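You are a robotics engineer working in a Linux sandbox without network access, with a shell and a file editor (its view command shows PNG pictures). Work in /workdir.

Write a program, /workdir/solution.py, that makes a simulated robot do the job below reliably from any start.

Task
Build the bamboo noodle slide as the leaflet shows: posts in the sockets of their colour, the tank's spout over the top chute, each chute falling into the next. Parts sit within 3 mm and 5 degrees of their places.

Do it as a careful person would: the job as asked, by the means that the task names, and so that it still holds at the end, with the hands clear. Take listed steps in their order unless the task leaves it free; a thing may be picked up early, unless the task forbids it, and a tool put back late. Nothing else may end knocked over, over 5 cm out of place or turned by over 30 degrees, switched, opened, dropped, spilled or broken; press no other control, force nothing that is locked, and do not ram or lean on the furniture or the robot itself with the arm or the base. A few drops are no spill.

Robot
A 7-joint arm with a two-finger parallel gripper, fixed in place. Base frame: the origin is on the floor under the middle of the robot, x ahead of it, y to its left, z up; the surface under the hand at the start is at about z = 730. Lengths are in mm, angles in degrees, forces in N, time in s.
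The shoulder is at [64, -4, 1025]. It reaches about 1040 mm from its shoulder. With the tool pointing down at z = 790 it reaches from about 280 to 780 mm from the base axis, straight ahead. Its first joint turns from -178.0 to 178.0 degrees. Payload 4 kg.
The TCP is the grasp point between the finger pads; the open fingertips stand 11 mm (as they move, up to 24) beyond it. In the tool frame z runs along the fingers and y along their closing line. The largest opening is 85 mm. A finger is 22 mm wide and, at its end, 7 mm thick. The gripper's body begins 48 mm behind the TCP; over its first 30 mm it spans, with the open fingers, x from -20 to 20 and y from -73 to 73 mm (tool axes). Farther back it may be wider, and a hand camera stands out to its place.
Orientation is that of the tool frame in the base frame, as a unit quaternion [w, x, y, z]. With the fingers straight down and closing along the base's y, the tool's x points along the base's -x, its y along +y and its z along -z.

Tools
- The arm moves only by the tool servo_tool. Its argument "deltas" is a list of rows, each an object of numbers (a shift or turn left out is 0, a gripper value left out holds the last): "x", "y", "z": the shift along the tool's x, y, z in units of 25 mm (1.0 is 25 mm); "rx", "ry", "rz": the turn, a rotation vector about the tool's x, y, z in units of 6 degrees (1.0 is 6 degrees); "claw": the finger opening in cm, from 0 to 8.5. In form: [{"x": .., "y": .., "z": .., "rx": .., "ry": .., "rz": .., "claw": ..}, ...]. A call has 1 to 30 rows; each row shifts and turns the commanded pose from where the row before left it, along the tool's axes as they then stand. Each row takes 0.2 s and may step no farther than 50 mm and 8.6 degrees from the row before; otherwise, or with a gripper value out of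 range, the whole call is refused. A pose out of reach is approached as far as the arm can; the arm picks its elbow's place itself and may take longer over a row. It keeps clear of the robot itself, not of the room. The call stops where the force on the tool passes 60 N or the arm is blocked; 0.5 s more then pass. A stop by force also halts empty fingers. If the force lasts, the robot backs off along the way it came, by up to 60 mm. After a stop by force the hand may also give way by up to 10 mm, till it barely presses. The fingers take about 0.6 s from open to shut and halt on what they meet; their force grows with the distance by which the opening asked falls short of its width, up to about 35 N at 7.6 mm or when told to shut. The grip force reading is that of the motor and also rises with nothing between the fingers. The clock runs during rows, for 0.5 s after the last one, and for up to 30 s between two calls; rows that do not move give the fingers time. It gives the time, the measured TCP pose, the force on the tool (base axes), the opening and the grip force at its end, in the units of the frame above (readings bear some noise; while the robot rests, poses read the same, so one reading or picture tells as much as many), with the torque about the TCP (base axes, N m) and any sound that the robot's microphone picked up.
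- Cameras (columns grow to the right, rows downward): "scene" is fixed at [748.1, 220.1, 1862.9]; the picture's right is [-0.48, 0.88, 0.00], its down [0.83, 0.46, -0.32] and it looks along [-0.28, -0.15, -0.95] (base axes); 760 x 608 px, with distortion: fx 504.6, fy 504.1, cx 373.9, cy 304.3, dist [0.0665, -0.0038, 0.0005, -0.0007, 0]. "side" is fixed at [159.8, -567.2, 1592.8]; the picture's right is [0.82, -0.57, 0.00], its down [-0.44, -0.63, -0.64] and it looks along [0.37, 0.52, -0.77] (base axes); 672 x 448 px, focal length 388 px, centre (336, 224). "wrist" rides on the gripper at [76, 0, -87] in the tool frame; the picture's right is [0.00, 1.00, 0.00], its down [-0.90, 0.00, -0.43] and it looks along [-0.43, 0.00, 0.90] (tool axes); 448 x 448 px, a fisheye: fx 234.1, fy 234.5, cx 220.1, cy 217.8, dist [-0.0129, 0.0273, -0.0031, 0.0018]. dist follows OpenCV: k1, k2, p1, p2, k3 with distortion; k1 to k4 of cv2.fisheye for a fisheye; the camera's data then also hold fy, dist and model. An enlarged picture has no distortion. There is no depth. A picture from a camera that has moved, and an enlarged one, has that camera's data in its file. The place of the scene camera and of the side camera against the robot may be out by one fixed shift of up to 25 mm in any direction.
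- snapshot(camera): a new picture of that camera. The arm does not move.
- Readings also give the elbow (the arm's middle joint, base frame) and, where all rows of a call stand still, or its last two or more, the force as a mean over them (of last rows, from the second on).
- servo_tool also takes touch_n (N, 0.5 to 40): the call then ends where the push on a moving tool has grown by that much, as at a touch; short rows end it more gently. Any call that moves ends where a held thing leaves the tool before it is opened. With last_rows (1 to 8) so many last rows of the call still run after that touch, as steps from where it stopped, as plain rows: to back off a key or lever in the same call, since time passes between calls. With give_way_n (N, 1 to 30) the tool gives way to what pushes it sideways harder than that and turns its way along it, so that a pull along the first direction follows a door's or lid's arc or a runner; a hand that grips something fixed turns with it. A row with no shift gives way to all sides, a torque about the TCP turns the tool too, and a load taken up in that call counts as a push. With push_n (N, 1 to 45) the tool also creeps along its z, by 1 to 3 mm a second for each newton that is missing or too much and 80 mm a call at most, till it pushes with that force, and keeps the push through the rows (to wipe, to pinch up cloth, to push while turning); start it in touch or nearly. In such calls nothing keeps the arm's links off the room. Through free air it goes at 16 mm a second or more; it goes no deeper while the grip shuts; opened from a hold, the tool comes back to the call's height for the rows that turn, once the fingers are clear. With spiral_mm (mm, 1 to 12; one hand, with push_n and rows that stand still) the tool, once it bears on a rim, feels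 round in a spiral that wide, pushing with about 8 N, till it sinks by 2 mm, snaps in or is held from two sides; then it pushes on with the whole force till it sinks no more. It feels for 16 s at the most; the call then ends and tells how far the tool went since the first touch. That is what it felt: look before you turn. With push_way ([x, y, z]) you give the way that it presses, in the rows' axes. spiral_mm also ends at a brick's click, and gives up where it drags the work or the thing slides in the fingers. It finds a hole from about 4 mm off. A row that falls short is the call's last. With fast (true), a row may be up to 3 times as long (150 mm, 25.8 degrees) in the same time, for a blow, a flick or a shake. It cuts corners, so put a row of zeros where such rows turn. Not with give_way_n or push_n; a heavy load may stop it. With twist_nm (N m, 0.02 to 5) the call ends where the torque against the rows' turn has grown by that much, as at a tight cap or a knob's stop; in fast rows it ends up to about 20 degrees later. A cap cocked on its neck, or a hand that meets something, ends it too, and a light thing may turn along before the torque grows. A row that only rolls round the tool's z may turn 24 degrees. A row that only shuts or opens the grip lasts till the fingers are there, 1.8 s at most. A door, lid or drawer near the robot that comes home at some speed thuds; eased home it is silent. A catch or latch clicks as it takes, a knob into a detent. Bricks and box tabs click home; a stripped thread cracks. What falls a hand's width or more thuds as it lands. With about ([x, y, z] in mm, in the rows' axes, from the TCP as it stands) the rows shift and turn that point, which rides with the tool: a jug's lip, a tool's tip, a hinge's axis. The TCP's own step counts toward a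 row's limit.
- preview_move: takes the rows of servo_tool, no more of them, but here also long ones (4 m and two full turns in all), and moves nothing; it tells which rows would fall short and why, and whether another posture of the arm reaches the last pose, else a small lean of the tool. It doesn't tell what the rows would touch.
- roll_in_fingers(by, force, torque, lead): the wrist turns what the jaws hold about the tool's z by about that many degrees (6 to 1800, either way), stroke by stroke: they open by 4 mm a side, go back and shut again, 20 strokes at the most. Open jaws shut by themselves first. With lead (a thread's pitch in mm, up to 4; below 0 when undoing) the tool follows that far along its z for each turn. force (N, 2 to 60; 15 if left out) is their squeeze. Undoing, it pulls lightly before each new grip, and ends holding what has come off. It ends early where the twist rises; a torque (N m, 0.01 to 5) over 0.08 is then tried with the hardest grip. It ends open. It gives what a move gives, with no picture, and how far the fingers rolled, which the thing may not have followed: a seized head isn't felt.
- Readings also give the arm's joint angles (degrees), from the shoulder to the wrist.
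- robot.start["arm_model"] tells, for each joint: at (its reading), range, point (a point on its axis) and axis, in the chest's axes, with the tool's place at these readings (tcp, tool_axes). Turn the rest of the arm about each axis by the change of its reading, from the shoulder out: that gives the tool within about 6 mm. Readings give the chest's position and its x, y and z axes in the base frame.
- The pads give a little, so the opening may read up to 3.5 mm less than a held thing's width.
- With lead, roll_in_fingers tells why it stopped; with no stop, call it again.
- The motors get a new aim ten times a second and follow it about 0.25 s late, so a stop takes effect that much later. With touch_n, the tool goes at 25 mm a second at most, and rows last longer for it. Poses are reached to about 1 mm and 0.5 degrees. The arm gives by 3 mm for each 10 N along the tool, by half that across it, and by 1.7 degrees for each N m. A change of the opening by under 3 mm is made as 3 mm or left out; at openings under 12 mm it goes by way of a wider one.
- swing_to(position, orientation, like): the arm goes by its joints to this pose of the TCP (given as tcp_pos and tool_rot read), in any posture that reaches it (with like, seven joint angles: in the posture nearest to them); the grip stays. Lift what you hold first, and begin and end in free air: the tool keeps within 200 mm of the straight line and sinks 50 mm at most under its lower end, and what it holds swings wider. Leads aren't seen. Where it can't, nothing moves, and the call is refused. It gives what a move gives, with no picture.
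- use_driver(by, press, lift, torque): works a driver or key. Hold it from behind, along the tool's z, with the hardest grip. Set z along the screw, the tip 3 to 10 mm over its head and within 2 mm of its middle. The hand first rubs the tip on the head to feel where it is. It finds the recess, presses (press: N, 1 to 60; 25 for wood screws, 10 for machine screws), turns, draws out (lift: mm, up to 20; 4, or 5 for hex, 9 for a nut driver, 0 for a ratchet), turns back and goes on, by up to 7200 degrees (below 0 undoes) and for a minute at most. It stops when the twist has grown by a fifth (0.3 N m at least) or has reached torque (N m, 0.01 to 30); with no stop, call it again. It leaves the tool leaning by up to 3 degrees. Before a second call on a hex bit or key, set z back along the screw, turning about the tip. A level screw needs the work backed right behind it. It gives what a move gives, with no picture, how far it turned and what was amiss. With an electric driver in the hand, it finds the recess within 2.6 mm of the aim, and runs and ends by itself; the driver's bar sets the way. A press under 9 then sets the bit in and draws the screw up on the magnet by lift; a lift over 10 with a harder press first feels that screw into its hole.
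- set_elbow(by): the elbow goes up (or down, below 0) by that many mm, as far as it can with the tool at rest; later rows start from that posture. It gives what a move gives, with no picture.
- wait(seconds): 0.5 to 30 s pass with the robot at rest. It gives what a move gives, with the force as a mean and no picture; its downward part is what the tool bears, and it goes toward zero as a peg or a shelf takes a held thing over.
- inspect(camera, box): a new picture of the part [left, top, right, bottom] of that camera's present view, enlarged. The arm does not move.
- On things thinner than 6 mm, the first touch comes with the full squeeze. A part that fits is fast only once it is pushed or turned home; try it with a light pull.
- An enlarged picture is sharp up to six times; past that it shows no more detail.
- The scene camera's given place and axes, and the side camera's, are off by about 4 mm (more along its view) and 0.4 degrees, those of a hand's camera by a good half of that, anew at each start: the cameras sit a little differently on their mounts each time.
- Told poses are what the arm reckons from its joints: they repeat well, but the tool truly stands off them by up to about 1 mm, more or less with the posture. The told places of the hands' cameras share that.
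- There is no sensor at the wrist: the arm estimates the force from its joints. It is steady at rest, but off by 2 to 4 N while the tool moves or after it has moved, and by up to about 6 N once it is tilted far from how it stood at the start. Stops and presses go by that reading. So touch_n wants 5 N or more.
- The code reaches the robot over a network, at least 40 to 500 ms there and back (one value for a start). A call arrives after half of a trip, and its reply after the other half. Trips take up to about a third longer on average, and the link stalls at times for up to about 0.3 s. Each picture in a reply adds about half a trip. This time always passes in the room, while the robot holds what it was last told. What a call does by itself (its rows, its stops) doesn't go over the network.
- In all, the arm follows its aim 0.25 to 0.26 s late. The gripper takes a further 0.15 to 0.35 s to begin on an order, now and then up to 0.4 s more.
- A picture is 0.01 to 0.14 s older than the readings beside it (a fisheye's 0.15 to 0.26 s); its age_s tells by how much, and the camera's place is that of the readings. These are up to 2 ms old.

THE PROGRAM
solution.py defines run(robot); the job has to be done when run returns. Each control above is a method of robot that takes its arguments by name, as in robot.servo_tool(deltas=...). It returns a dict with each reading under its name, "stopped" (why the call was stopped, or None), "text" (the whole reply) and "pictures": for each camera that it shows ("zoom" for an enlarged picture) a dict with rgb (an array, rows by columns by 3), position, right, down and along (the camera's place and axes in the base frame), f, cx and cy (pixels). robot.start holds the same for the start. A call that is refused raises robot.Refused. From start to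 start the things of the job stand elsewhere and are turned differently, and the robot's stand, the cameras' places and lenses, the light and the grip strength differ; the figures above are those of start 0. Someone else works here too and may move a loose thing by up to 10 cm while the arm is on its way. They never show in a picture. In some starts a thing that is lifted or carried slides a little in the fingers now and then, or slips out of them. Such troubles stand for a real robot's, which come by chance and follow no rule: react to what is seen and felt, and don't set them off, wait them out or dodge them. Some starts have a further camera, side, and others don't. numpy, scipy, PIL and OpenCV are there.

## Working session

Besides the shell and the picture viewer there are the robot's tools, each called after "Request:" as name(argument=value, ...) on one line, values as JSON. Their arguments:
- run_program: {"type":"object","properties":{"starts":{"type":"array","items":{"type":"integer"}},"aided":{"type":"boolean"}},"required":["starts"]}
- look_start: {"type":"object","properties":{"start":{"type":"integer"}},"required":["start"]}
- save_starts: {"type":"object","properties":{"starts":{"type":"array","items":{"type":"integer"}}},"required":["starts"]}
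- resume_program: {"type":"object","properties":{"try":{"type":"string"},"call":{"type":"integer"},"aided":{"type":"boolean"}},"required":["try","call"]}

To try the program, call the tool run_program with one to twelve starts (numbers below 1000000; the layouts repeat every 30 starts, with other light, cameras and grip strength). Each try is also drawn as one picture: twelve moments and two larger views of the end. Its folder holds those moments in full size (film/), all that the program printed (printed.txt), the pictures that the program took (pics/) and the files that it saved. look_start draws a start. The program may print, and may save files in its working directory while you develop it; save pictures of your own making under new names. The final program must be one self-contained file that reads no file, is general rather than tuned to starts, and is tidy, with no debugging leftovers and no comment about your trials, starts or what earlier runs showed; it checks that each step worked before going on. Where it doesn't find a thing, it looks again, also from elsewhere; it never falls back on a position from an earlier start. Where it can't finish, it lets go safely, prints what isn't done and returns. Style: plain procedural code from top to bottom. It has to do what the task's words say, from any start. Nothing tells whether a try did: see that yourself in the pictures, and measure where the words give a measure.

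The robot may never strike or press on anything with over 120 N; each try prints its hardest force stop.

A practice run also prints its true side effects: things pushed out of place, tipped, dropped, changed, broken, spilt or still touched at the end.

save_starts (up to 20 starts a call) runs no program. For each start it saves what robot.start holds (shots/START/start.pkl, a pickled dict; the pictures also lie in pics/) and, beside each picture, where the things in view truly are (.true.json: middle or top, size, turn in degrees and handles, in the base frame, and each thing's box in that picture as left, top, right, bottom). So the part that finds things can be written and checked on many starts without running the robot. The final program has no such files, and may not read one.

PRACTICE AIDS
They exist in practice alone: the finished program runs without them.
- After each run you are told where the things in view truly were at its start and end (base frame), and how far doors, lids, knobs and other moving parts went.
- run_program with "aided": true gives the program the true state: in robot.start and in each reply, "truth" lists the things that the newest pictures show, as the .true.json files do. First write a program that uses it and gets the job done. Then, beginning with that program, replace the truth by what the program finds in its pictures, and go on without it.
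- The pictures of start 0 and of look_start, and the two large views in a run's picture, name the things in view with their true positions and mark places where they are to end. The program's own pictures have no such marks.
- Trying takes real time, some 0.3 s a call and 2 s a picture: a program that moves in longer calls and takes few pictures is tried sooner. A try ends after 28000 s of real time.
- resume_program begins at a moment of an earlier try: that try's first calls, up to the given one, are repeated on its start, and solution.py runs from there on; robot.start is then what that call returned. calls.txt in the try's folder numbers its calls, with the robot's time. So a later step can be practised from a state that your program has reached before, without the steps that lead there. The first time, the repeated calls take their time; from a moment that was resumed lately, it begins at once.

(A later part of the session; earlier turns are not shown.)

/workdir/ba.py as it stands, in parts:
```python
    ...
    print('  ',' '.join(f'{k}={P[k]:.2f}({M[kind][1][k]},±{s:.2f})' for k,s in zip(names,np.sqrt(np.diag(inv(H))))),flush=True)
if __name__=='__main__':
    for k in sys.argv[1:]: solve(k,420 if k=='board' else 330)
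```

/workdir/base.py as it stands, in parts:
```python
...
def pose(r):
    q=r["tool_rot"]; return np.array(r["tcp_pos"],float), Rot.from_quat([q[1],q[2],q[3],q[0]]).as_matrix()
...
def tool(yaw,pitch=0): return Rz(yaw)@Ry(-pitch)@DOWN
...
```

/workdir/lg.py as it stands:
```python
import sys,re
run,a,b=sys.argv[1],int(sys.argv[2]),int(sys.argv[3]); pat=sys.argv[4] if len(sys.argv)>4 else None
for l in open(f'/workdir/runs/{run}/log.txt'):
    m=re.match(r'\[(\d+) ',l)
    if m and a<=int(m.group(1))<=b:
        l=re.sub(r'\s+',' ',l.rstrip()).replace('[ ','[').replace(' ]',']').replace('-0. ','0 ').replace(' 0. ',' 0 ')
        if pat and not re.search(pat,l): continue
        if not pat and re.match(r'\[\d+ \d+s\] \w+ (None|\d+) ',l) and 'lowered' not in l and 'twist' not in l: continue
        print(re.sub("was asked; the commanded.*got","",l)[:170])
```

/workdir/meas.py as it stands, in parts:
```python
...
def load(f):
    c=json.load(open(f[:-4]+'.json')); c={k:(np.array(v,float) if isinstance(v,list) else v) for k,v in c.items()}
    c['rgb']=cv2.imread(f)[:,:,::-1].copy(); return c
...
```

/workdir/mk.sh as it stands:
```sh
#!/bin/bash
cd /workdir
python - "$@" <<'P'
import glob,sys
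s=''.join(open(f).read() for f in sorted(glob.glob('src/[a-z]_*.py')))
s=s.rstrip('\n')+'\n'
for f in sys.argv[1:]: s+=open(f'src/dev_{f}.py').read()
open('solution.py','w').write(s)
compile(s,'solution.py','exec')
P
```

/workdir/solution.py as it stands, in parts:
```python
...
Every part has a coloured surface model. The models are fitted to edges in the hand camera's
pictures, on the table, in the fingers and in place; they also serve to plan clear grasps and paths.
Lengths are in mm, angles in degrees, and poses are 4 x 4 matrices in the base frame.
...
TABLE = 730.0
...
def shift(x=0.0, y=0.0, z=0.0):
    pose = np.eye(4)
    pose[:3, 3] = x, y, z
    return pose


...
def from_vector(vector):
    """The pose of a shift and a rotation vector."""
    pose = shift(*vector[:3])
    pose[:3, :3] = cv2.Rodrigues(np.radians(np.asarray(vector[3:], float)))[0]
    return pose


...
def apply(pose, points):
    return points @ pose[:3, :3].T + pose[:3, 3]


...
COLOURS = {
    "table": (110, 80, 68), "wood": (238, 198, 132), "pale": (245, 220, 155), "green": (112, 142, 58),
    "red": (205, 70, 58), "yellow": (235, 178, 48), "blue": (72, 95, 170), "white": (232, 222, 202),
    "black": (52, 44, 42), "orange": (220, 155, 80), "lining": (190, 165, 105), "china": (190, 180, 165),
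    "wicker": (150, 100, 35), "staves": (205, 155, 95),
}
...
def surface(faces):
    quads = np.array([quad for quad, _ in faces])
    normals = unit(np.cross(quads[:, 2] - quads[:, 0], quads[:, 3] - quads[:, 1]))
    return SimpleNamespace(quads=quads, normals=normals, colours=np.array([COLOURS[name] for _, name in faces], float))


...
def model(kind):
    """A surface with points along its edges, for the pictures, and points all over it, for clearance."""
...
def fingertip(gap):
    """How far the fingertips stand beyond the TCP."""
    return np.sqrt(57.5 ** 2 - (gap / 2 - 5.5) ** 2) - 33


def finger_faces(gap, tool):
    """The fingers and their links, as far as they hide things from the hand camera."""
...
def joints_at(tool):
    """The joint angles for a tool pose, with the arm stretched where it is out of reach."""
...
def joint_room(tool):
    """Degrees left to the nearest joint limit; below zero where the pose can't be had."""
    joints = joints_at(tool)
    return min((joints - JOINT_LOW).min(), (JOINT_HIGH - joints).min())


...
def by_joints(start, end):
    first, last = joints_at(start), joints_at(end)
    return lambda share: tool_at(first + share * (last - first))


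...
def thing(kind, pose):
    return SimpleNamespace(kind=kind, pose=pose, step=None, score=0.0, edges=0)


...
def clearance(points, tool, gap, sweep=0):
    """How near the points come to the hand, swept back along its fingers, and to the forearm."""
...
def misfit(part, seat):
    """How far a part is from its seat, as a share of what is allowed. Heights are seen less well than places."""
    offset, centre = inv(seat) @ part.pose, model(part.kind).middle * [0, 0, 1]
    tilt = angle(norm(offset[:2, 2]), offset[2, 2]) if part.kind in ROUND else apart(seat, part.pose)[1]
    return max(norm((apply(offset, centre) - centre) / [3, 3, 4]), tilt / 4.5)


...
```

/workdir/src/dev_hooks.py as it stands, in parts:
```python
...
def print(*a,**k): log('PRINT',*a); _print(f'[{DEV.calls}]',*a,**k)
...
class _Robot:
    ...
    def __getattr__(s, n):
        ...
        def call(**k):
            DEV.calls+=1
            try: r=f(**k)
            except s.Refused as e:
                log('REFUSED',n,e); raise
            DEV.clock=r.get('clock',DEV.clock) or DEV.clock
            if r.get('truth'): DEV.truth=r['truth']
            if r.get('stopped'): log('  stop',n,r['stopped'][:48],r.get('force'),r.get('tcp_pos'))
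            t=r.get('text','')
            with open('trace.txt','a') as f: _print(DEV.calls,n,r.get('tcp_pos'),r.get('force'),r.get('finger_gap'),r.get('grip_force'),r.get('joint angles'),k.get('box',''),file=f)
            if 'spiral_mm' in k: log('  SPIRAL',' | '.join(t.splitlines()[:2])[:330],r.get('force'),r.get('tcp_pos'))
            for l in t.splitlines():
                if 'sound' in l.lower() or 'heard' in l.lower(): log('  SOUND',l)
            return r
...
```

Request:
run_program(starts=[0,3,7])

```text
start 0: the program ran to its end; ended at 0 s after 0 calls; force stops 0; side effects: none; picture: runs/015_start0/film.png
truly, at the start (base frame, mm): noodle slide board middle [432.0, 54.0, 752.0], turned -92.0 degrees; short bamboo post middle [310.0, 262.0, 758.0], turned 85.0 degrees; short bamboo post middle [444.0, 610.0, 758.0], turned 174.0 degrees; medium bamboo post middle [462.0, 343.0, 784.0], turned -69.0 degrees; medium bamboo post middle [558.0, 532.0, 784.0], turned -162.0 degrees; long bamboo post middle [390.0, 323.0, 808.0], turned -7.0 degrees; long bamboo post middle [620.0, 525.0, 808.0], turned 1.0 degrees; tank bamboo post middle [373.0, 422.0, 836.0], turned -95.0 degrees; bamboo chute middle [766.0, 374.0, 758.0], turned -45.0 degrees; bamboo chute middle [592.0, 389.0, 758.0], turned 90.0 degrees; bamboo chute middle [711.0, 214.0, 758.0], turned -9.0 degrees; bamboo water tank middle [321.0, -398.0, 760.0], turned -93.0 degrees; tank lid middle [343.0, -295.0, 744.0], turned 170.0 degrees; catch tub middle [368.0, -185.0, 751.0], turned -90.0 degrees; bamboo sieve middle [490.0, -199.0, 746.0], turned -94.0 degrees; dipping cup middle [492.0, -313.0, 754.0], turned 36.0 degrees
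truly, at the end (base frame, mm): noodle slide board middle [432.0, 54.0, 752.0], turned -92.0 degrees; short bamboo post middle [310.0, 262.0, 758.0], turned 85.0 degrees; short bamboo post middle [444.0, 610.0, 758.0], turned 174.0 degrees; medium bamboo post middle [462.0, 343.0, 784.0], turned -69.0 degrees; medium bamboo post middle [558.0, 532.0, 784.0], turned -162.0 degrees; long bamboo post middle [390.0, 323.0, 808.0], turned -7.0 degrees; long bamboo post middle [620.0, 525.0, 808.0], turned 1.0 degrees; tank bamboo post middle [373.0, 422.0, 836.0], turned -95.0 degrees; bamboo chute middle [766.0, 374.0, 758.0], turned -45.0 degrees; bamboo chute middle [592.0, 389.0, 758.0], turned 90.0 degrees; bamboo chute middle [711.0, 214.0, 758.0], turned -9.0 degrees; bamboo water tank middle [321.0, -398.0, 760.0], turned -93.0 degrees; tank lid middle [343.0, -295.0, 744.0], turned 170.0 degrees; catch tub middle [368.0, -185.0, 751.0], turned -90.0 degrees; bamboo sieve middle [490.0, -199.0, 746.0], turned -94.0 degrees; dipping cup middle [492.0, -313.0, 754.0], turned 36.0 degrees
Traceback (most recent call last):
  File "solution.py", line 1393, in run
    try: _run(_Robot(robot))
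         ~~~~^^^^^^^^^^^^^^^
  File "solution.py", line 1292, in run
    build(cell, True)
    ~~~~~^^^^^^^^^^^^
  File "solution.py", line 1407, in build
    return _build(cell, unsure)
  File "solution.py", line 1302, in build
    survey(cell)
    ~~~~~~^^^^^^
  File "solution.py", line 1353, in g
    try: r=f(*a, **k)
           ~^^^^^^^^^
  File "solution.py", line 1075, in survey
    views += survey_views(cell, spots)
             ~~~~~~~~~~~~^^^^^^^^^^^^^
  File "solution.py", line 1022, in survey_views
    rise(cell, max(poses[0][2, 3], cell.aim[2, 3]))
    ~~~~^^^^^^^^^^^^^^^^^^^^^^^^^^^^^^^^^^^^^^^^^^^
  File "solution.py", line 1016, in rise
    go(cell, pose)
    ~~^^^^^^^^^^^^
  File "solution.py", line 924, in go
    check_arrival(cell, move(cell, pose, step))
                        ~~~~^^^^^^^^^^^^^^^^^^
  File "solution.py", line 364, in move
    return follow(cell, steps(straight(cell.aim, pose), step), **options)
  File "solution.py", line 357, in follow
    if note(cell, cell.robot.servo_tool(deltas=rows, **options))["stopped"]:
                  ~~~~~~~~~~~~~~~~~~~~~^^^^^^^^^^^^^^^^^^^^^^^^
  File "solution.py", line 1335, in call
    try: r=f(**k)
           ^
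UnboundLocalError: cannot access local variable 'f' where it is not associated with a value

start 3: the program ran to its end; ended at 0 s after 0 calls; force stops 0; side effects: none; picture: runs/015_start3/film.png
truly, at the start (base frame, mm): noodle slide board middle [468.0, 180.0, 752.0], turned -90.0 degrees; short bamboo post middle [451.0, 642.0, 758.0], turned -56.0 degrees; short bamboo post middle [314.0, 649.0, 758.0], turned 168.0 degrees; medium bamboo post middle [381.0, 473.0, 784.0], turned -46.0 degrees; medium bamboo post middle [563.0, 663.0, 784.0], turned -33.0 degrees; long bamboo post middle [412.0, 410.0, 808.0], turned -164.0 degrees; long bamboo post middle [347.0, 403.0, 808.0], turned -78.0 degrees; tank bamboo post middle [395.0, 532.0, 836.0], turned -59.0 degrees; bamboo chute middle [483.0, 486.0, 758.0], turned -93.0 degrees; bamboo chute middle [550.0, 496.0, 758.0], turned -90.0 degrees; bamboo chute middle [772.0, 396.0, 758.0], turned 41.0 degrees; bamboo water tank middle [460.0, -366.0, 760.0], turned 140.0 degrees; tank lid middle [582.0, -334.0, 744.0], turned -40.0 degrees; catch tub middle [364.0, -71.0, 751.0], turned 148.0 degrees; bamboo sieve middle [508.0, -75.0, 746.0], turned -6.0 degrees; dipping cup middle [564.0, -222.0, 754.0], turned -28.0 degrees
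truly, at the end (base frame, mm): noodle slide board middle [468.0, 180.0, 752.0], turned -90.0 degrees; short bamboo post middle [451.0, 642.0, 758.0], turned -56.0 degrees; short bamboo post middle [314.0, 649.0, 758.0], turned 168.0 degrees; medium bamboo post middle [381.0, 473.0, 784.0], turned -46.0 degrees; medium bamboo post middle [563.0, 663.0, 784.0], turned -33.0 degrees; long bamboo post middle [412.0, 410.0, 808.0], turned -164.0 degrees; long bamboo post middle [347.0, 403.0, 808.0], turned -78.0 degrees; tank bamboo post middle [395.0, 532.0, 836.0], turned -59.0 degrees; bamboo chute middle [483.0, 486.0, 758.0], turned -93.0 degrees; bamboo chute middle [550.0, 496.0, 758.0], turned -90.0 degrees; bamboo chute middle [772.0, 396.0, 758.0], turned 41.0 degrees; bamboo water tank middle [460.0, -366.0, 760.0], turned 140.0 degrees; tank lid middle [582.0, -334.0, 744.0], turned -40.0 degrees; catch tub middle [364.0, -71.0, 751.0], turned 148.0 degrees; bamboo sieve middle [508.0, -75.0, 746.0], turned -6.0 degrees; dipping cup middle [564.0, -222.0, 754.0], turned -28.0 degrees
Traceback (most recent call last):
  File "solution.py", line 1393, in run
    try: _run(_Robot(robot))
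         ~~~~^^^^^^^^^^^^^^^
  File "solution.py", line 1292, in run
    build(cell, True)
    ~~~~~^^^^^^^^^^^^
  File "solution.py", line 1408, in build
    survey(cell)
    ~~~~~~^^^^^^
  File "solution.py", line 1353, in g
    try: r=f(*a, **k)
           ~^^^^^^^^^
  File "solution.py", line 1075, in survey
    views += survey_views(cell, spots)
             ~~~~~~~~~~~~^^^^^^^^^^^^^
  File "solution.py", line 1022, in survey_views
    rise(cell, max(poses[0][2, 3], cell.aim[2, 3]))
    ~~~~^^^^^^^^^^^^^^^^^^^^^^^^^^^^^^^^^^^^^^^^^^^
  File "solution.py", line 1016, in rise
    go(cell, pose)
    ~~^^^^^^^^^^^^
  File "solution.py", line 924, in go
    check_arrival(cell, move(cell, pose, step))
                        ~~~~^^^^^^^^^^^^^^^^^^
  File "solution.py", line 364, in move
    return follow(cell, steps(straight(cell.aim, pose), step), **options)
  File "solution.py", line 357, in follow
    if note(cell, cell.robot.servo_tool(deltas=rows, **options))["stopped"]:
                  ~~~~~~~~~~~~~~~~~~~~~^^^^^^^^^^^^^^^^^^^^^^^^
  File "solution.py", line 1335, in call
    try: r=f(**k)
           ^
UnboundLocalError: cannot access local variable 'f' where it is not associated with a value

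start 7: the program ran to its end; ended at 0 s after 0 calls; force stops 0; side effects: none; picture: runs/015_start7/film.png
truly, at the start (base frame, mm): noodle slide board middle [525.0, 25.0, 752.0], turned 176.0 degrees; short bamboo post middle [300.0, 219.0, 758.0], turned 175.0 degrees; short bamboo post middle [317.0, 135.0, 758.0], turned 27.0 degrees; medium bamboo post middle [358.0, 228.0, 784.0], turned -130.0 degrees; medium bamboo post middle [450.0, 237.0, 784.0], turned 139.0 degrees; long bamboo post middle [730.0, 225.0, 808.0], turned 82.0 degrees; long bamboo post middle [408.0, 524.0, 808.0], turned 23.0 degrees; tank bamboo post middle [322.0, 283.0, 836.0], turned 169.0 degrees; bamboo chute middle [478.0, 386.0, 758.0], turned -93.0 degrees; bamboo chute middle [556.0, 363.0, 758.0], turned -90.0 degrees; bamboo chute middle [654.0, 368.0, 758.0], turned -112.0 degrees; bamboo water tank middle [450.0, -435.0, 760.0], turned -104.0 degrees; tank lid middle [363.0, -344.0, 744.0], turned -10.0 degrees; catch tub middle [386.0, -233.0, 751.0], turned -84.0 degrees; bamboo sieve middle [527.0, -232.0, 746.0], turned -1.0 degrees; dipping cup middle [581.0, -475.0, 754.0], turned -6.0 degrees
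truly, at the end (base frame, mm): noodle slide board middle [525.0, 25.0, 752.0], turned 176.0 degrees; short bamboo post middle [300.0, 219.0, 758.0], turned 175.0 degrees; short bamboo post middle [317.0, 135.0, 758.0], turned 27.0 degrees; medium bamboo post middle [358.0, 228.0, 784.0], turned -130.0 degrees; medium bamboo post middle [450.0, 237.0, 784.0], turned 139.0 degrees; long bamboo post middle [730.0, 225.0, 808.0], turned 82.0 degrees; long bamboo post middle [408.0, 524.0, 808.0], turned 23.0 degrees; tank bamboo post middle [322.0, 283.0, 836.0], turned 169.0 degrees; bamboo chute middle [478.0, 386.0, 758.0], turned -93.0 degrees; bamboo chute middle [556.0, 363.0, 758.0], turned -90.0 degrees; bamboo chute middle [654.0, 368.0, 758.0], turned -112.0 degrees; bamboo water tank middle [450.0, -435.0, 760.0], turned -104.0 degrees; tank lid middle [363.0, -344.0, 744.0], turned -10.0 degrees; catch tub middle [386.0, -233.0, 751.0], turned -84.0 degrees; bamboo sieve middle [527.0, -232.0, 746.0], turned -1.0 degrees; dipping cup middle [581.0, -475.0, 754.0], turned -6.0 degrees
Traceback (most recent call last):
  File "solution.py", line 1393, in run
    try: _run(_Robot(robot))
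         ~~~~^^^^^^^^^^^^^^^
  File "solution.py", line 1292, in run
    build(cell, True)
    ~~~~~^^^^^^^^^^^^
  File "solution.py", line 1408, in build
    survey(cell)
    ~~~~~~^^^^^^
  File "solution.py", line 1353, in g
    try: r=f(*a, **k)
           ~^^^^^^^^^
  File "solution.py", line 1075, in survey
    views += survey_views(cell, spots)
             ~~~~~~~~~~~~^^^^^^^^^^^^^
  File "solution.py", line 1022, in survey_views
    rise(cell, max(poses[0][2, 3], cell.aim[2, 3]))
    ~~~~^^^^^^^^^^^^^^^^^^^^^^^^^^^^^^^^^^^^^^^^^^^
  File "solution.py", line 1016, in rise
    go(cell, pose)
    ~~^^^^^^^^^^^^
  File "solution.py", line 924, in go
    check_arrival(cell, move(cell, pose, step))
                        ~~~~^^^^^^^^^^^^^^^^^^
  File "solution.py", line 364, in move
    return follow(cell, steps(straight(cell.aim, pose), step), **options)
  File "solution.py", line 357, in follow
    if note(cell, cell.robot.servo_tool(deltas=rows, **options))["stopped"]:
                  ~~~~~~~~~~~~~~~~~~~~~^^^^^^^^^^^^^^^^^^^^^^^^
  File "solution.py", line 1335, in call
    try: r=f(**k)
           ^
UnboundLocalError: cannot access local variable 'f' where it is not associated with a value
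```

```bash
cd /workdir; sed -i "s/with open('trace.txt','a') as f: _print(\(.*\),file=f)/with open('trace.txt','a') as o: _print(\1,file=o)/" src/dev_hooks.py; grep -n trace src/dev_hooks.py; ./mk.sh hooks exp; cat > mock.py <<'P'
"""Kinematic stand-in for the robot, with a flat-shaded renderer: for catching logic errors offline."""
import sys, os, re, time, glob
import off
from off import np, cv2, SimpleNamespace, Rotation, shift, turn, apply, inv, norm, from_vector, to_vector, model, truth, thing, TABLE
class Refused(Exception): pass
class Mock:
    Refused=Refused
    def __init__(s, things, events=None):
        s.things=things; s.tool=shift(380,321,1019)@off.DOWN; s.gap=85; s.held=None; s.clock=0; s.n=0; s.events=events; s.rng=np.random.default_rng(0); s.minclear=99
        s.start=s.reply(); s.start['pictures']={'wrist':dict(f=234.1,cx=220.1,cy=217.8)}
    def reply(s, stopped=None):
        s.n+=1
        if s.events: stopped=s.events(s) or stopped
        x,y,z,w=Rotation.from_matrix(s.tool[:3,:3]).as_quat()
        return dict(tcp_pos=s.tool[:3,3].round(3).tolist(),tool_rot=[w,x,y,z],finger_gap=s.gap,force=[0,0,0],stopped=stopped,text='',clock=s.clock,**{'joint angles':np.insert(off.joints_at(s.tool),2,0).round(1).tolist()})
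    def to(s,pose):
        s.tool=pose
        if s.held: s.held.pose=pose@s.grip
        pts=np.vstack([apply(p.pose,model(p.kind).cloud[::2]) for p in s.things if p is not s.held])
        c=off.clearance(pts,pose,s.gap)
        if c<0: print('MOCK: hand hits',round(c,1),pose[:3,3],s.n)
        if off.joint_room(pose)<-4: print('MOCK: out of range',pose[:3,3],off.joints_at(pose))
    def servo_tool(s,deltas,touch_n=None,**k):
        assert 1<=len(deltas)<=30
        if touch_n and s.held: pass
        for r in deltas:
            v=np.array([r.get(a,0) for a in('x','y','z','rx','ry','rz')])*[25,25,25,6,6,6]
            if norm(v[:3])>50 or (norm(v[3:])>8.6 and norm(v[3:5])>1e-6): raise Refused('row too long')
            s.clock+=0.2
            if v.any(): s.to(s.tool@from_vector(v))
            if 'claw' in r:
                want=r['claw']*10
                if want==0:
                    best=None; tip=off.fingertip(s.gap)
                    for p in s.things:
                        q=apply(inv(s.tool)@p.pose,model(p.kind).cloud); q=q[(abs(q[:,0])<13)&(abs(q[:,1])<s.gap/2+1)&(q[:,2]<tip+4)&(q[:,2]>tip-38)]
                        if len(q): best=p,np.ptp(q[:,1])
                    s.held,s.gap=best if best else (None,0)
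                    if s.held: s.grip=inv(s.tool)@s.held.pose; s.gap={'tub':5,'sieve':12,'flag':12}.get(s.held.kind,s.gap)
                else:
                    if s.held:
                        p=s.held; low=apply(p.pose,model(p.kind).cloud)[:,2].min()
                        p.pose=shift(z=TABLE-low if low<TABLE+8 else 3.5 if s.touch else 0)@p.pose
                    s.held,s.gap=None,want
        if deltas[0].keys()-{'claw'}: s.touch=bool(touch_n)
        s.clock+=0.5; return s.reply()
    def wait(s,seconds): s.clock+=seconds; return s.reply()
    def swing_to(s,position,orientation,like):
        w,x,y,z=orientation; P=shift(*position); P[:3,:3]=Rotation.from_quat([x,y,z,w]).as_matrix()
        leg=off.by_joints(s.tool,P)
        for a in (.25,.5,.75): s.to(leg(a))
        s.to(P); s.clock+=3; return s.reply()
    def inspect(s,camera,box):
        c=(np.array(box,float).reshape(2,2)-[220.1,217.8])/234.1; assert min(box)>=0 and max(box)<=448
        c=np.array([[c[0,0],c[0,1]],[c[1,0],c[1,1]],[c[0,0],c[1,1]],[c[1,0],c[0,1]]]); r=norm(c,axis=1)[:,None]; c=c/r*np.tan(r.clip(0,1.0))
        f=448/np.ptp(c,axis=0).max(); ctr=224-f*(c.min(0)+c.max(0))/2; eye=s.tool@off.CAMERA; S=2
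        depth=np.full((448*S,448*S),1e9,np.float32); im=np.zeros((448*S,448*S,3),np.float32)+off.COLOURS['table']
        for sh,P in [(model(p.kind),p.pose) for p in s.things]+[(off.surface(off.finger_faces(s.gap,s.tool)),np.eye(4))]:
            L=inv(eye)@P; Q=apply(L,sh.quads); N=sh.normals@L[:3,:3].T; o=(Q[:,0]*N).sum(1); U=(Q[...,:2]/Q[...,2:].clip(1)*f+ctr)*S-.5
            col=sh.colours*(0.7+0.3*sh.normals@P[2,:3])[:,None]
            for k in np.nonzero((o<0)&(Q[...,2].min(1)>5)&(U.max(1)>0).all(1)&(U.min(1)<448*S).all(1))[0]:
                x0,y0=np.floor(U[k].min(0)).clip(0,448*S-1).astype(int); x1,y1=np.ceil(U[k].max(0)).clip(0,448*S-1).astype(int)+1
                u,v=np.meshgrid(np.arange(x0,x1),np.arange(y0,y1)); m=np.ones(u.shape,bool)
                for a,b in zip(U[k],np.roll(U[k],-1,0)): m&=(a[0]-u)*(b[1]-v)-(a[1]-v)*(b[0]-u)<1e-6
                d=o[k]/(((u+.5)/S-ctr[0])/f*N[k,0]+((v+.5)/S-ctr[1])/f*N[k,1]+N[k,2]); m&=(d<depth[y0:y1,x0:x1])&(d>0)
                depth[y0:y1,x0:x1][m]=d[m]; im[y0:y1,x0:x1][m]=col[k]
        rgb=(cv2.GaussianBlur(cv2.resize(im.astype(np.float32),(448,448),interpolation=cv2.INTER_AREA),(0,0),.7)+s.rng.normal(0,2,(448,448,3))).clip(0,255).astype(np.uint8)
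        s.last=rgb; r=s.reply(); r['pictures']={'zoom':dict(rgb=rgb,position=eye[:3,3],right=eye[:3,0],down=eye[:3,1],along=eye[:3,2],f=f,cx=ctr[0],cy=ctr[1])}
        return r
def world(run):
    import pickle
    st=pickle.load(open(sorted(glob.glob(f'/workdir/runs/{run}/state_*.pkl'),key=lambda f:int(re.findall(r'\d+',f)[-1]))[0],'rb'))
    return [thing(k,P) for k,P,n in st['things']]
def go(m,name='mock'):
    os.makedirs(f'/tmp/{name}',exist_ok=True); os.chdir(f'/tmp/{name}'); os.system('rm -f *')
    G={}; exec(open('/workdir/solution.py').read(),G); G['run'](m)
    B=next(p for p in m.things if p.kind=='board')
    print('end',m.n,round(m.clock),[(s.kind,round(float(min(off.misfit(p,B.pose@s.pose) for p in m.things if p.kind==s.kind)),1)) for s in off.STEPS])
if __name__=='__main__': go(Mock(world(sys.argv[1])),sys.argv[1])
P
./mk.sh hooks; (time OMP_NUM_THREADS=1 timeout 560 python mock.py 014_start0) 2>&1 | tail -30; ./mk.sh hooks exp
```

```text
4:import time, pickle, sys, traceback
29:            with open('trace.txt','a') as o: _print(DEV.calls,n,r.get('tcp_pos'),r.get('force'),r.get('finger_gap'),r.get('grip_force'),r.get('joint angles'),k.get('box',''),file=o)
81:    except Exception: traceback.print_exc(file=sys.stdout)
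MOCK: hand hits -0.8 [348.07 -45.51 790.16] 216
MOCK: hand hits -0.3 [352.05  54.37 791.81] 251
MOCK: hand hits -1.6 [352.05  54.37 790.41] 251
[578] Looking again, since the grip on the lid is wrong.
[623] Looking again, since the grip on the lid is wrong.
[668] Looking again, since the grip on the lid is wrong.
[713] Looking again, since the grip on the lid is wrong.
[758] Looking again, since the grip on the lid is wrong.
[803] Looking again, since the grip on the lid is wrong.
[848] Looking again, since the grip on the lid is wrong.
[893] Looking again, since the grip on the lid is wrong.
[938] Looking again, since the grip on the lid is wrong.
[983] Looking again, since the grip on the lid is wrong.
[1028] Looking again, since the grip on the lid is wrong.
[1073] Looking again, since the grip on the lid is wrong.
[1074] Not done: lid (step 16), flag (step 17)
end 1075 1172 [('cup', 0.1), ('cup', 0.1), ('tub', 0.0), ('sieve', 0.1), ('red', 0.1), ('red', 0.0), ('chute', 0.1), ('yellow', 0.1), ('yellow', 0.0), ('chute', 0.1), ('white', 0.0), ('blue', 0.0), ('blue', 0.0), ('chute', 0.1), ('tank', 0.1), ('lid', 183.5), ('flag', 135.9)]

real	3m40.862s
user	3m40.610s
sys	0m0.932s
```

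```bash
cd /workdir; sed -i 's/(q\[:,2\]<tip+4)/(q[:,2]<tip+(4 if p.kind=="sieve" else 1.5))/' mock.py; ./mk.sh hooks; cp solution.py /tmp/sol_mock.py; sed -i "s#open('/workdir/solution.py')#open('/tmp/sol_mock.py')#" mock.py; (OMP_NUM_THREADS=1 python mock.py 014_start0 > /tmp/mock0.txt 2>&1 &); ./mk.sh hooks exp
```

```text
(no output)
```

Request:
run_program(starts=[0,3,7])

```text
start 0: the program ran to its end; ended at 1927 s after 1248 calls; force stops 0; side effects: none; picture: runs/016_start0/film.png
truly, at the start (base frame, mm): noodle slide board middle [432.0, 54.0, 752.0], turned -92.0 degrees; short bamboo post middle [310.0, 262.0, 758.0], turned 85.0 degrees; short bamboo post middle [444.0, 610.0, 758.0], turned 174.0 degrees; medium bamboo post middle [462.0, 343.0, 784.0], turned -69.0 degrees; medium bamboo post middle [558.0, 532.0, 784.0], turned -162.0 degrees; long bamboo post middle [390.0, 323.0, 808.0], turned -7.0 degrees; long bamboo post middle [620.0, 525.0, 808.0], turned 1.0 degrees; tank bamboo post middle [373.0, 422.0, 836.0], turned -95.0 degrees; bamboo chute middle [766.0, 374.0, 758.0], turned -45.0 degrees; bamboo chute middle [592.0, 389.0, 758.0], turned 90.0 degrees; bamboo chute middle [711.0, 214.0, 758.0], turned -9.0 degrees; bamboo water tank middle [321.0, -398.0, 760.0], turned -93.0 degrees; tank lid middle [343.0, -295.0, 744.0], turned 170.0 degrees; catch tub middle [368.0, -185.0, 751.0], turned -90.0 degrees; bamboo sieve middle [490.0, -199.0, 746.0], turned -94.0 degrees; dipping cup middle [492.0, -313.0, 754.0], turned 36.0 degrees
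truly, at the end (base frame, mm): noodle slide board middle [432.0, 54.0, 752.0], turned -92.0 degrees; short bamboo post middle [348.0, -45.0, 778.0], turned 10.0 degrees; short bamboo post middle [351.0, 55.0, 778.0], turned 82.0 degrees; medium bamboo post middle [502.0, -74.0, 803.0], turned -115.0 degrees; medium bamboo post middle [402.0, -70.0, 803.0], turned 25.0 degrees; long bamboo post middle [503.0, 307.0, 745.0], turned -122.0 degrees; long bamboo post middle [531.0, 85.0, 828.0], turned 73.0 degrees; tank bamboo post middle [535.0, 177.0, 856.0], turned -119.0 degrees; bamboo chute middle [766.0, 374.0, 758.0], turned -45.0 degrees; bamboo chute middle [453.0, -72.0, 873.0], turned 178.0 degrees; bamboo chute middle [350.0, 4.0, 823.0], turned 89.0 degrees; bamboo water tank middle [321.0, -398.0, 760.0], turned -93.0 degrees; tank lid middle [343.0, -295.0, 744.0], turned 170.0 degrees; catch tub middle [359.0, 136.0, 771.0], turned -36.0 degrees; bamboo sieve middle [357.0, 138.0, 781.0], turned -156.0 degrees; dipping cup middle [442.0, 15.0, 774.0], turned 117.0 degrees
[60] Looking again, since the cup isn't where it was.
[193] Looking again, since the tub doesn't sit right.
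[258] Looking again, since the sieve doesn't sit right.
[562] Looking again, since the chute doesn't go in.
[618] Looking again, since the chute isn't where it was.
[767] Looking again, since the blue doesn't go in.
[873] Looking again, since the blue doesn't go in.
[989] Looking again, since no blue is to be seen.
[1055] Looking again, since no blue is to be seen.
[1119] Looking again, since no blue is to be seen.
[1184] Looking again, since no blue is to be seen.
[1248] Looking again, since no blue is to be seen.
[1248] Not done: blue (step 13), chute (step 14), tank (step 15), lid (step 16), flag (step 17)

start 3: the program ran to its end; ended at 457 s after 204 calls; force stops 0; side effects: none; picture: runs/016_start3/film.png
truly, at the start (base frame, mm): noodle slide board middle [468.0, 180.0, 752.0], turned -90.0 degrees; short bamboo post middle [451.0, 642.0, 758.0], turned -56.0 degrees; short bamboo post middle [314.0, 649.0, 758.0], turned 168.0 degrees; medium bamboo post middle [381.0, 473.0, 784.0], turned -46.0 degrees; medium bamboo post middle [563.0, 663.0, 784.0], turned -33.0 degrees; long bamboo post middle [412.0, 410.0, 808.0], turned -164.0 degrees; long bamboo post middle [347.0, 403.0, 808.0], turned -78.0 degrees; tank bamboo post middle [395.0, 532.0, 836.0], turned -59.0 degrees; bamboo chute middle [483.0, 486.0, 758.0], turned -93.0 degrees; bamboo chute middle [550.0, 496.0, 758.0], turned -90.0 degrees; bamboo chute middle [772.0, 396.0, 758.0], turned 41.0 degrees; bamboo water tank middle [460.0, -366.0, 760.0], turned 140.0 degrees; tank lid middle [582.0, -334.0, 744.0], turned -40.0 degrees; catch tub middle [364.0, -71.0, 751.0], turned 148.0 degrees; bamboo sieve middle [508.0, -75.0, 746.0], turned -6.0 degrees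; dipping cup middle [564.0, -222.0, 754.0], turned -28.0 degrees
truly, at the end (base frame, mm): noodle slide board middle [468.0, 180.0, 752.0], turned -90.0 degrees; short bamboo post middle [451.0, 642.0, 758.0], turned -56.0 degrees; short bamboo post middle [314.0, 649.0, 758.0], turned 168.0 degrees; medium bamboo post middle [381.0, 473.0, 784.0], turned -46.0 degrees; medium bamboo post middle [563.0, 663.0, 784.0], turned -33.0 degrees; long bamboo post middle [412.0, 410.0, 808.0], turned -164.0 degrees; long bamboo post middle [347.0, 403.0, 808.0], turned -78.0 degrees; tank bamboo post middle [395.0, 532.0, 836.0], turned -59.0 degrees; bamboo chute middle [483.0, 486.0, 758.0], turned -93.0 degrees; bamboo chute middle [550.0, 496.0, 758.0], turned -90.0 degrees; bamboo chute middle [772.0, 396.0, 758.0], turned 41.0 degrees; bamboo water tank middle [460.0, -366.0, 760.0], turned 140.0 degrees; tank lid middle [582.0, -334.0, 744.0], turned -40.0 degrees; catch tub middle [364.0, -71.0, 751.0], turned 148.0 degrees; bamboo sieve middle [516.0, -75.0, 746.0], turned 29.0 degrees; dipping cup middle [564.0, -222.0, 754.0], turned -28.0 degrees
[202] E the sieve has slipped out
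Traceback (most recent call last):
  File "solution.py", line 1416, in build
    take(cell, plan(cell, sieve, sieve.pose))
    ~~~~^^^^^^^^^^^^^^^^^^^^^^^^^^^^^^^^^^^^^
  File "solution.py", line 1353, in g
    try: r=f(*a, **k)
           ~^^^^^^^^^
  File "solution.py", line 1138, in take
    sight_held(cell, [look(cell, apply(cell.tool @ cell.grip, model(part.kind).cloud))])
                      ~~~~^^^^^^^^^^^^^^^^^^^^^^^^^^^^^^^^^^^^^^^^^^^^^^^^^^^^^^^^^^^^
  File "solution.py", line 1353, in g
    try: r=f(*a, **k)
           ~^^^^^^^^^
  File "solution.py", line 940, in look
    check_grip(cell)
    ~~~~~~~~~~^^^^^^
  File "solution.py", line 911, in check_grip
    raise RuntimeError(f"the {part.kind} has slipped out")
RuntimeError: the sieve has slipped out

During handling of the above exception, another exception occurred:

Traceback (most recent call last):
  File "solution.py", line 1393, in run
    try: _run(_Robot(robot))
         ~~~~^^^^^^^^^^^^^^^
  File "solution.py", line 1292, in run
    build(cell, True)
    ~~~~~^^^^^^^^^^^^
  File "solution.py", line 1425, in build
    print(name, e); cell.held = None; survey(cell)
                                      ~~~~~~^^^^^^
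  File "solution.py", line 1353, in g
    try: r=f(*a, **k)
           ~^^^^^^^^^
  File "solution.py", line 1075, in survey
    views += survey_views(cell, spots)
             ~~~~~~~~~~~~^^^^^^^^^^^^^
  File "solution.py", line 1022, in survey_views
    rise(cell, max(poses[0][2, 3], cell.aim[2, 3]))
    ~~~~^^^^^^^^^^^^^^^^^^^^^^^^^^^^^^^^^^^^^^^^^^^
  File "solution.py", line 1016, in rise
    go(cell, pose)
    ~~^^^^^^^^^^^^
  File "solution.py", line 924, in go
    check_arrival(cell, move(cell, pose, step))
    ~~~~~~~~~~~~~^^^^^^^^^^^^^^^^^^^^^^^^^^^^^^
  File "solution.py", line 918, in check_arrival
    raise RuntimeError("the hand met something")
RuntimeError: the hand met something

start 7: the program ran to its end; ended at 462 s after 247 calls; force stops 0; side effects: none; picture: runs/016_start7/film.png
truly, at the start (base frame, mm): noodle slide board middle [525.0, 25.0, 752.0], turned 176.0 degrees; short bamboo post middle [300.0, 219.0, 758.0], turned 175.0 degrees; short bamboo post middle [317.0, 135.0, 758.0], turned 27.0 degrees; medium bamboo post middle [358.0, 228.0, 784.0], turned -130.0 degrees; medium bamboo post middle [450.0, 237.0, 784.0], turned 139.0 degrees; long bamboo post middle [730.0, 225.0, 808.0], turned 82.0 degrees; long bamboo post middle [408.0, 524.0, 808.0], turned 23.0 degrees; tank bamboo post middle [322.0, 283.0, 836.0], turned 169.0 degrees; bamboo chute middle [478.0, 386.0, 758.0], turned -93.0 degrees; bamboo chute middle [556.0, 363.0, 758.0], turned -90.0 degrees; bamboo chute middle [654.0, 368.0, 758.0], turned -112.0 degrees; bamboo water tank middle [450.0, -435.0, 760.0], turned -104.0 degrees; tank lid middle [363.0, -344.0, 744.0], turned -10.0 degrees; catch tub middle [386.0, -233.0,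 751.0], turned -84.0 degrees; bamboo sieve middle [527.0, -232.0, 746.0], turned -1.0 degrees; dipping cup middle [581.0, -475.0, 754.0], turned -6.0 degrees
truly, at the end (base frame, mm): noodle slide board middle [525.0, 25.0, 752.0], turned 176.0 degrees; short bamboo post middle [300.0, 219.0, 758.0], turned 175.0 degrees; short bamboo post middle [317.0, 135.0, 758.0], turned 27.0 degrees; medium bamboo post middle [358.0, 228.0, 784.0], turned -130.0 degrees; medium bamboo post middle [450.0, 237.0, 784.0], turned 139.0 degrees; long bamboo post middle [730.0, 225.0, 808.0], turned 82.0 degrees; long bamboo post middle [408.0, 524.0, 808.0], turned 23.0 degrees; tank bamboo post middle [322.0, 283.0, 836.0], turned 169.0 degrees; bamboo chute middle [478.0, 386.0, 758.0], turned -93.0 degrees; bamboo chute middle [556.0, 363.0, 758.0], turned -90.0 degrees; bamboo chute middle [654.0, 368.0, 758.0], turned -112.0 degrees; bamboo water tank middle [450.0, -435.0, 760.0], turned -104.0 degrees; tank lid middle [363.0, -344.0, 744.0], turned -10.0 degrees; catch tub middle [386.0, -233.0, 751.0], turned -84.0 degrees; bamboo sieve middle [505.0, -323.0, 746.0], turned -3.0 degrees; dipping cup middle [581.0, -475.0, 754.0], turned -6.0 degrees
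[133] C the grip on the sieve is wrong
[214] E the grip on the sieve is wrong
```

```bash
cd /workdir; tail -3 /tmp/mock0.txt; for s in 3 7; do python lg.py 016_start$s 50 300 'OPTION|gripped|slip|PRINT|stop|SOUND|lowered' | cut -c1-140; done
```

```text
MOCK: hand hits -1.1 [453.58 182.36 927.16] 640
[696] The noodle slide is built.
end 697 728 [('cup', 0.1), ('cup', 0.1), ('tub', 0.0), ('sieve', 0.1), ('red', 0.1), ('red', 0.0), ('chute', 0.1), ('yellow', 0.1), ('yellow', 0.0), ('chute', 0.1), ('white', 0.0), ('blue', 0.0), ('blue', 0.0), ('chute', 0.1), ('tank', 0.1), ('lid', 0.1), ('flag', 0.7)]
[53 115s] OPTION A
[65 170s] gripped 10.9 off [-0.49 -0.11 -0.2 0.13 0.1 0.05] j3 -0.4
[68 173s] slip [0.33 0 0.69 0.09 0.05 -0.] 10.9
[72 185s] slip [0.2 -0.17 1.2 0.23 -0.02 0.] 10.9
[76 198s] slip [0.35 -0.15 1.03 0.21 -0.14 -0.] 10.9
[80 210s] slip [0.13 -0.24 0.91 0.01 -0.07 0.] 10.9
[84 218s] lowered -1.01 off [0.98 0.48 1.01 0.05 0.28 -0.11] force [0.1 -2. 5.2] j3 0.0
[88 223s] OPTION B
[96 235s] gripped 10.4 off [0.18 0.39 -0.6 0.33 -0.15 0.11] j3 -0.3
[99 238s] slip [0.16 -0.63 1.45 0.55 -0.22 0.] 10.4
[103 251s] slip [0.14 -0.57 1.68 0.57 -0.26 -0.] 10.4
[107 263s] slip [0.22 -0.39 1.4 0.52 -0.23 -0.] 10.4
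[111 276s] slip [0.2 -0.7 1.55 0.5 -0.24 0.] 10.4
[116 285s] lowered -0.95 off [0.78 0.64 0.96 -0.05 -0.05 0.] force [-1. -0.8 7.1] j3 0.8
[120 290s] OPTION C
[132 310s] gripped 11.2 off [-0.02 0.35 -1.13 -0.14 -0.04 0.51] j3 7.6
[135 313s] slip [1.32 -0.34 2.27 1. -0.64 0.] 11.2
[139 325s] slip [1.2 -0.29 2.19 1.21 -0.97 0.] 11.2
[143 337s] slip [1.31 -0.56 2.14 1.49 -0.77 -0.01] 11.2
[147 350s] slip [1.75 -0.31 2.34 1.56 -0.75 -0.] 11.2
[152 359s] lowered -1.27 off [0.89 -0.45 1.2 -0.19 -0.01 -0.06] force [0.5 -0.8 5.9] j3 9.9
[156 364s] OPTION D
[164 377s] gripped 11.5 off [0.85 -0.24 -0.59 -0.26 -0.01 -0.02] j3 -1.9
[167 380s] slip [0.88 -1.88 2.85 -3.83 -0.94 0.02] 11.5
[171 392s] slip [0.78 -1.97 2.76 -4.1 -0.83 0.01] 11.5
[175 404s] slip [0.66 -2.11 2.84 -4.18 -0.82 0.01] 11.5
[179 417s] slip [0.86 -1.89 2.71 -4.39 -0.73 0.01] 11.5
[184 426s] lowered -1.1 off [0.19 -0.85 1. 0.19 -0.12 -0.01] force [-0.7 0.3 5.3] j3 -9.3
[188 432s] OPTION E
[200 451s] gripped 9.2 off [-0.56 -0.08 0.2 -0.06 -0.45 -0.06] j3 0.2
[202 454s] PRINT E the sieve has slipped out
[203 455s] stop servo_tool stopped in row 1: the held thing left the tool; [0.1, -1.4, -0.6] [502.0, -116.8, 823.1]
[52 102s] OPTION A
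[64 154s] gripped 11.3 off [0.2 -0.18 0.6 -0.08 0.14 0.35] j3 1.0
[67 156s] slip [1.01 0.72 -0.07 0.09 0.07 -0.] 11.3
[71 168s] slip [1.18 -0.09 0.04 0.06 -0.01 -0.] 11.3
[75 180s] slip [1. -0.05 -0.17 -0.06 -0.05 -0.] 11.3
[79 191s] slip [0.68 0.04 0.15 0.08 0.02 -0.] 11.3
[83 199s] lowered -0.95 off [0.51 0.19 0.95 -0.09 -0.17 -0.] force [0.6 1.3 1.2] j3 1.9
[87 203s] OPTION B
[95 214s] gripped 11.3 off [-0.07 -0.22 -0.3 -0.03 -0.11 0.] j3 1.9
[98 216s] slip [1.06 -0.19 1.03 -0.04 0.19 0.] 11.3
[102 228s] slip [0.94 -0.27 0.72 -0.02 0.13 0.01] 11.3
[106 240s] slip [0.95 -0.09 0.96 -0.09 0.22 0.] 11.3
[110 252s] slip [0.77 -0.04 0.88 0.05 0.22 0.] 11.3
[115 259s] lowered -0.78 off [0.05 0.83 0.78 -0.3 -0.16 0.] force [0.5 1. 3.6] j3 2.7
[119 264s] OPTION C
[133 284s] PRINT C the grip on the sieve is wrong
[165 326s] OPTION D
[176 348s] gripped 11.3 off [0.3 0.79 -0.5 0.04 0.02 0.03] j3 -1.3
[179 350s] slip [1.56 0.85 1.78 3.07 -0.51 0.01] 11.3
[183 362s] slip [1.35 0.71 2.27 3.55 -0.57 -0.01] 10.9
[187 374s] slip [1.62 1.02 2.34 3.84 -0.51 -0.01] 10.9
[191 385s] slip [1.35 0.89 2.22 4.13 -0.51 -0.] 10.9
[196 393s] lowered -1.18 off [0.69 0.33 1.15 -0.03 0.05 -0.01] force [0.3 -0.7 2.1] j3 1.9
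[200 398s] OPTION E
[214 417s] PRINT E the grip on the sieve is wrong
```

```bash
cd /workdir; python lg.py 016_start0 50 900 'STEP|OFFSET|SPIRAL|PRINT|SOUND|lowered|misfit' | sed 's/the commanded pose is now the measured one//' | cut -c1-170 | head -90; grep -m2 SPIRAL runs/016_start0/log.txt
```

```text
[52 95s] ==== STEP 0 cup real 155
[60 139s] PRINT Looking again, since the cup isn't where it was.
[93 179s] ==== STEP 0 cup real 217
[117 214s] OFFSET -1.6338831418186597 -1.8922013314868968
[122 230s] SPIRAL clock: 230.0 | tcp_pos: [458.4, 98.9, 786.4] [0.8, 1.0, 3.0] [458.4, 98.9, 786.4]
[123 231s] lowered 0.43 off [3.29 -2.49 -0.41 0.23 1.83 -0.88] force [0.8 0.9 2.7] j3 -0.3
[127 235s] misfit 0.49 [-1.16 -0.89 0.87 -0.32 0.41 -73.97]
[127 235s] ==== STEP 1 cup real 283
[151 266s] OFFSET -0.3078770128596404 2.4809699202031097
[156 275s] lowered -0.48 off [-0.08 1.09 0.48 0.08 0.02 0.39] force [0.2 -2.3 7.7] j3 -0.8
[160 280s] misfit 0.63 [-1.67 -0.42 0.19 -0.03 -0.52 -45.34]
[160 280s] ==== STEP 2 tub real 333
[184 311s] OFFSET 2.4176926956035403 0.6362091084111317
[189 319s] lowered 0.56 off [-0.38 0.54 -0.56 -0.67 0.72 -0.1] force [-0.8 -0.6 9.9] j3 -7.4
[193 324s] misfit 1.12 [-0.87 3.93 2.85 2.73 -3.7 105.07]
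[193 324s] PRINT Looking again, since the tub doesn't sit right.
[226 365s] misfit 0.7 [0.72 -2.81 -0.03 -1.85 -0.55 0.]
[226 365s] misfit 0.18 [-0.68 -0.02 -0.33 -0.11 0.47 -0.]
[226 365s] ==== STEP 2 tub real 420
[226 365s] misfit 0.62 [0.07 2.84 0.19 2.06 -2.4 105.09]
[226 365s] ==== STEP 3 sieve real 420
[249 398s] OFFSET 2.4865457086452185 0.25901822101552874
[254 408s] lowered 0.51 off [-0.5 -0.09 -0.51 0 0.26 -0.03] force [-2.1 0.1 7.7] j3 -1.6
[258 413s] misfit 1.51 [3.35 3.24 1.42 2.09 -1.94 120.11]
[258 413s] PRINT Looking again, since the sieve doesn't sit right.
[291 453s] misfit 0.67 [0.61 -2.65 0.11 -1.63 -0.54 0.]
[291 453s] misfit 0.24 [-0.93 -0.24 -0.12 -0.39 0.5 -0.]
[291 453s] ==== STEP 3 sieve real 514
[315 491s] OFFSET 0.961900762209083 -2.3075413156998046
[320 514s] SPIRAL clock: 514.4 | tcp_pos: [370.7, 86.6, 817.1] [0.5, 1.5, 0.9] [370.7, 86.6, 817.1]
[321 515s] lowered 0.76 off [-3.27 1.64 -0.74 0.92 -0.31 1.31] force [0.3 1.4 0.] j3 5.4
[325 520s] misfit 0.64 [1.91 0.27 0.62 0.33 0.06 -76.3]
[325 520s] ==== STEP 4 red real 595
[350 553s] OFFSET 2.1298984379438703 -1.3090197263770553
[355 566s] SPIRAL clock: 566.4 | tcp_pos: [350.2, -44.9, 793.0] [-0.2, -0.8, 1.3] [350.2, -44.9, 793.0]
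[356 568s] lowered -1.37 off [-2.34 -1.41 1.36 0.22 -0.77 -0.28] force [0.1 -0.7 0.4] j3 -0.6
[360 572s] misfit 0.3 [-0.19 -0.31 -1.16 -0.31 -0.38 -89.62]
[360 572s] ==== STEP 5 red real 652
[386 609s] OFFSET -1.9625312555295609 -1.548699800177415
[391 619s] lowered -1.74 off [0.78 1.31 1.61 -0.12 0.03 -0.35] force [3. 1.1 5.5] j3 1.5
[395 624s] misfit 0.47 [0.44 -0.92 -1.39 0.22 -1.07 -14.75]
[395 624s] ==== STEP 6 chute real 703
[421 661s] OFFSET -0.32693731318013297 -2.4785302082586274
[426 670s] lowered -0.13 off [1.78 -0.32 0.13 0.1 0.1 0.14] force [0.9 3.6 10.1] j3 -2.6
[430 675s] misfit 0.24 [-0.4 0.51 -0.42 -0.2 0.35 -0.02]
[430 675s] ==== STEP 7 yellow real 751
[455 708s] OFFSET -2.407838549870977 -0.6725425769088753
[460 718s] lowered -0.55 off [1.46 -0.62 0.56 0.3 0.12 -0.25] force [4.1 1. 5.9] j3 0.1
[464 722s] misfit 0.18 [0.11 -0.63 -0.47 -0.09 -0.32 -89.73]
[464 722s] ==== STEP 8 yellow real 792
[490 760s] OFFSET 2.291873813825988 -0.9986563079952575
[495 775s] SPIRAL clock: 774.8 | tcp_pos: [404.4, -69.8, 831.9] [2.8, 1.3, 1.2] [404.4, -69.8, 831.9]
[496 776s] lowered -1.59 off [-1.86 -2.15 2.02 -0.82 -0.89 -0.14] force [2.9 1.3 0.4] j3 0.4
[500 780s] misfit 0.27 [0.49 -1.16 -0.67 -0.47 -0.63 -89.72]
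[500 780s] ==== STEP 9 chute real 842
[526 820s] OFFSET 0.9992082853256854 -2.2916332172790006
[531 824s] OFFSET 2.4996303045199078 0.04299233333645479
[536 850s] SPIRAL clock: 849.5 | tcp_pos: [441.2, -72.5, 911.2] [1.9, -0.1, 5.7] [441.2, -72.5, 911.2]
[537 851s] lowered 12.54 off [3.13 0.42 -12.14 -0.18 0.45 0.15] force [1.7 -0.2 5.9] j3 -4.9
[543 856s] OFFSET 1.5565959265144769 -1.9562742960941182
[548 880s] SPIRAL clock: 880.4 | tcp_pos: [440.8, -74.7, 910.9] [2.1, 0.6, 5.9] [440.8, -74.7, 910.9]
[549 882s] lowered 12.43 off [3.79 0.76 -11.86 0 0.62 -1.02] force [2. 0.7 6.4] j3 -5.0
[555 887s] OFFSET 2.4445981484195105 0.5233926754778879
[560 911s] SPIRAL clock: 911.4 | tcp_pos: [440.3, -72.5, 910.4] [0.9, 0.7, 7.4] [440.3, -72.5, 910.4]
[561 912s] lowered 12.55 off [3.65 1.09 -12.02 0.08 0.36 0.05] force [0.9 0.7 7.4] j3 -4.5
[562 914s] PRINT Looking again, since the chute doesn't go in.
[576 936s] lowered 0.19 off [-0.4 0.32 -0.3 -0.18 -0.03 -0.12] force [-0.4 2.9 6.5] j3 -3.1
[611 982s] misfit 0.68 [0.79 -2.81 0.05 -1.97 -0.67 0.01]
[611 982s] misfit 0.11 [-0.4 0.07 -0.1 -0.07 0.22 -0.]
[611 982s] misfit 0.71 [2.14 0.09 -0.36 -0.49 -0.12 -0.]
[611 982s] misfit 0.36 [-0.86 0.3 -0.39 0.18 -0.34 -0.32]
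[611 982s] misfit 0.23 [0.21 -0.65 0.05 -0.21 0.32 -0.]
[611 982s] misfit 0.36 [-0.11 -1.82 -0.52 -0.9 0.37 -0.]
[611 982s] ==== STEP 9 chute real 1040
[618 999s] PRINT Looking again, since the chute isn't where it was.
[650 1040s] misfit 0.71 [0.97 -2.94 0.07 -2.17 -0.93 0.01]
[650 1040s] misfit 0.17 [-0.61 0.2 -0.01 -0.04 0.34 -0.]
[650 1040s] misfit 0.77 [2.3 -0.14 -0.72 -0.71 -0.19 -0.]
[650 1040s] misfit 0.35 [-0.84 0.11 -0.08 0.03 -0.42 -0.34]
[650 1040s] misfit 0.22 [0.19 -0.59 0.15 -0.14 0.3 -0.]
[650 1040s] misfit 0.37 [-0.28 -1.97 -0.39 -0.98 0.48 -0.]
[650 1040s] ==== STEP 9 chute real 1083
[673 1079s] OFFSET -0.32446407190987986 -2.4788551926322078
[678 1088s] lowered -0.23 off [0.31 -0.28 0.23 0.13 0.1 -0.05] force [1.7 2.1 8.4] j3 0.1
[682 1093s] misfit 0.4 [0.54 1.49 -0.56 0.95 -0.18 0.04]
[682 1093s] ==== STEP 10 white real 1127
[707 1122s] OFFSET 1.1270394090868798 2.231542554011708
[712 1134s] lowered -1.29 off [0.21 0.5 1.28 -0.21 -0.12 0.4] force [0.6 -0.6 3.1] j3 -0.8
[716 1138s] misfit 0.2 [-0.15 0.01 -0.42 0.1 -0.18 -60.33]
[716 1138s] ==== STEP 11 blue real 1172
[122 230s]   SPIRAL clock: 230.0 | tcp_pos: [458.4, 98.9, 786.4] [0.8, 1.0, 3.0] [458.4, 98.9, 786.4]
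[320 514s]   SPIRAL clock: 514.4 | tcp_pos: [370.7, 86.6, 817.1] [0.5, 1.5, 0.9] [370.7, 86.6, 817.1]
```

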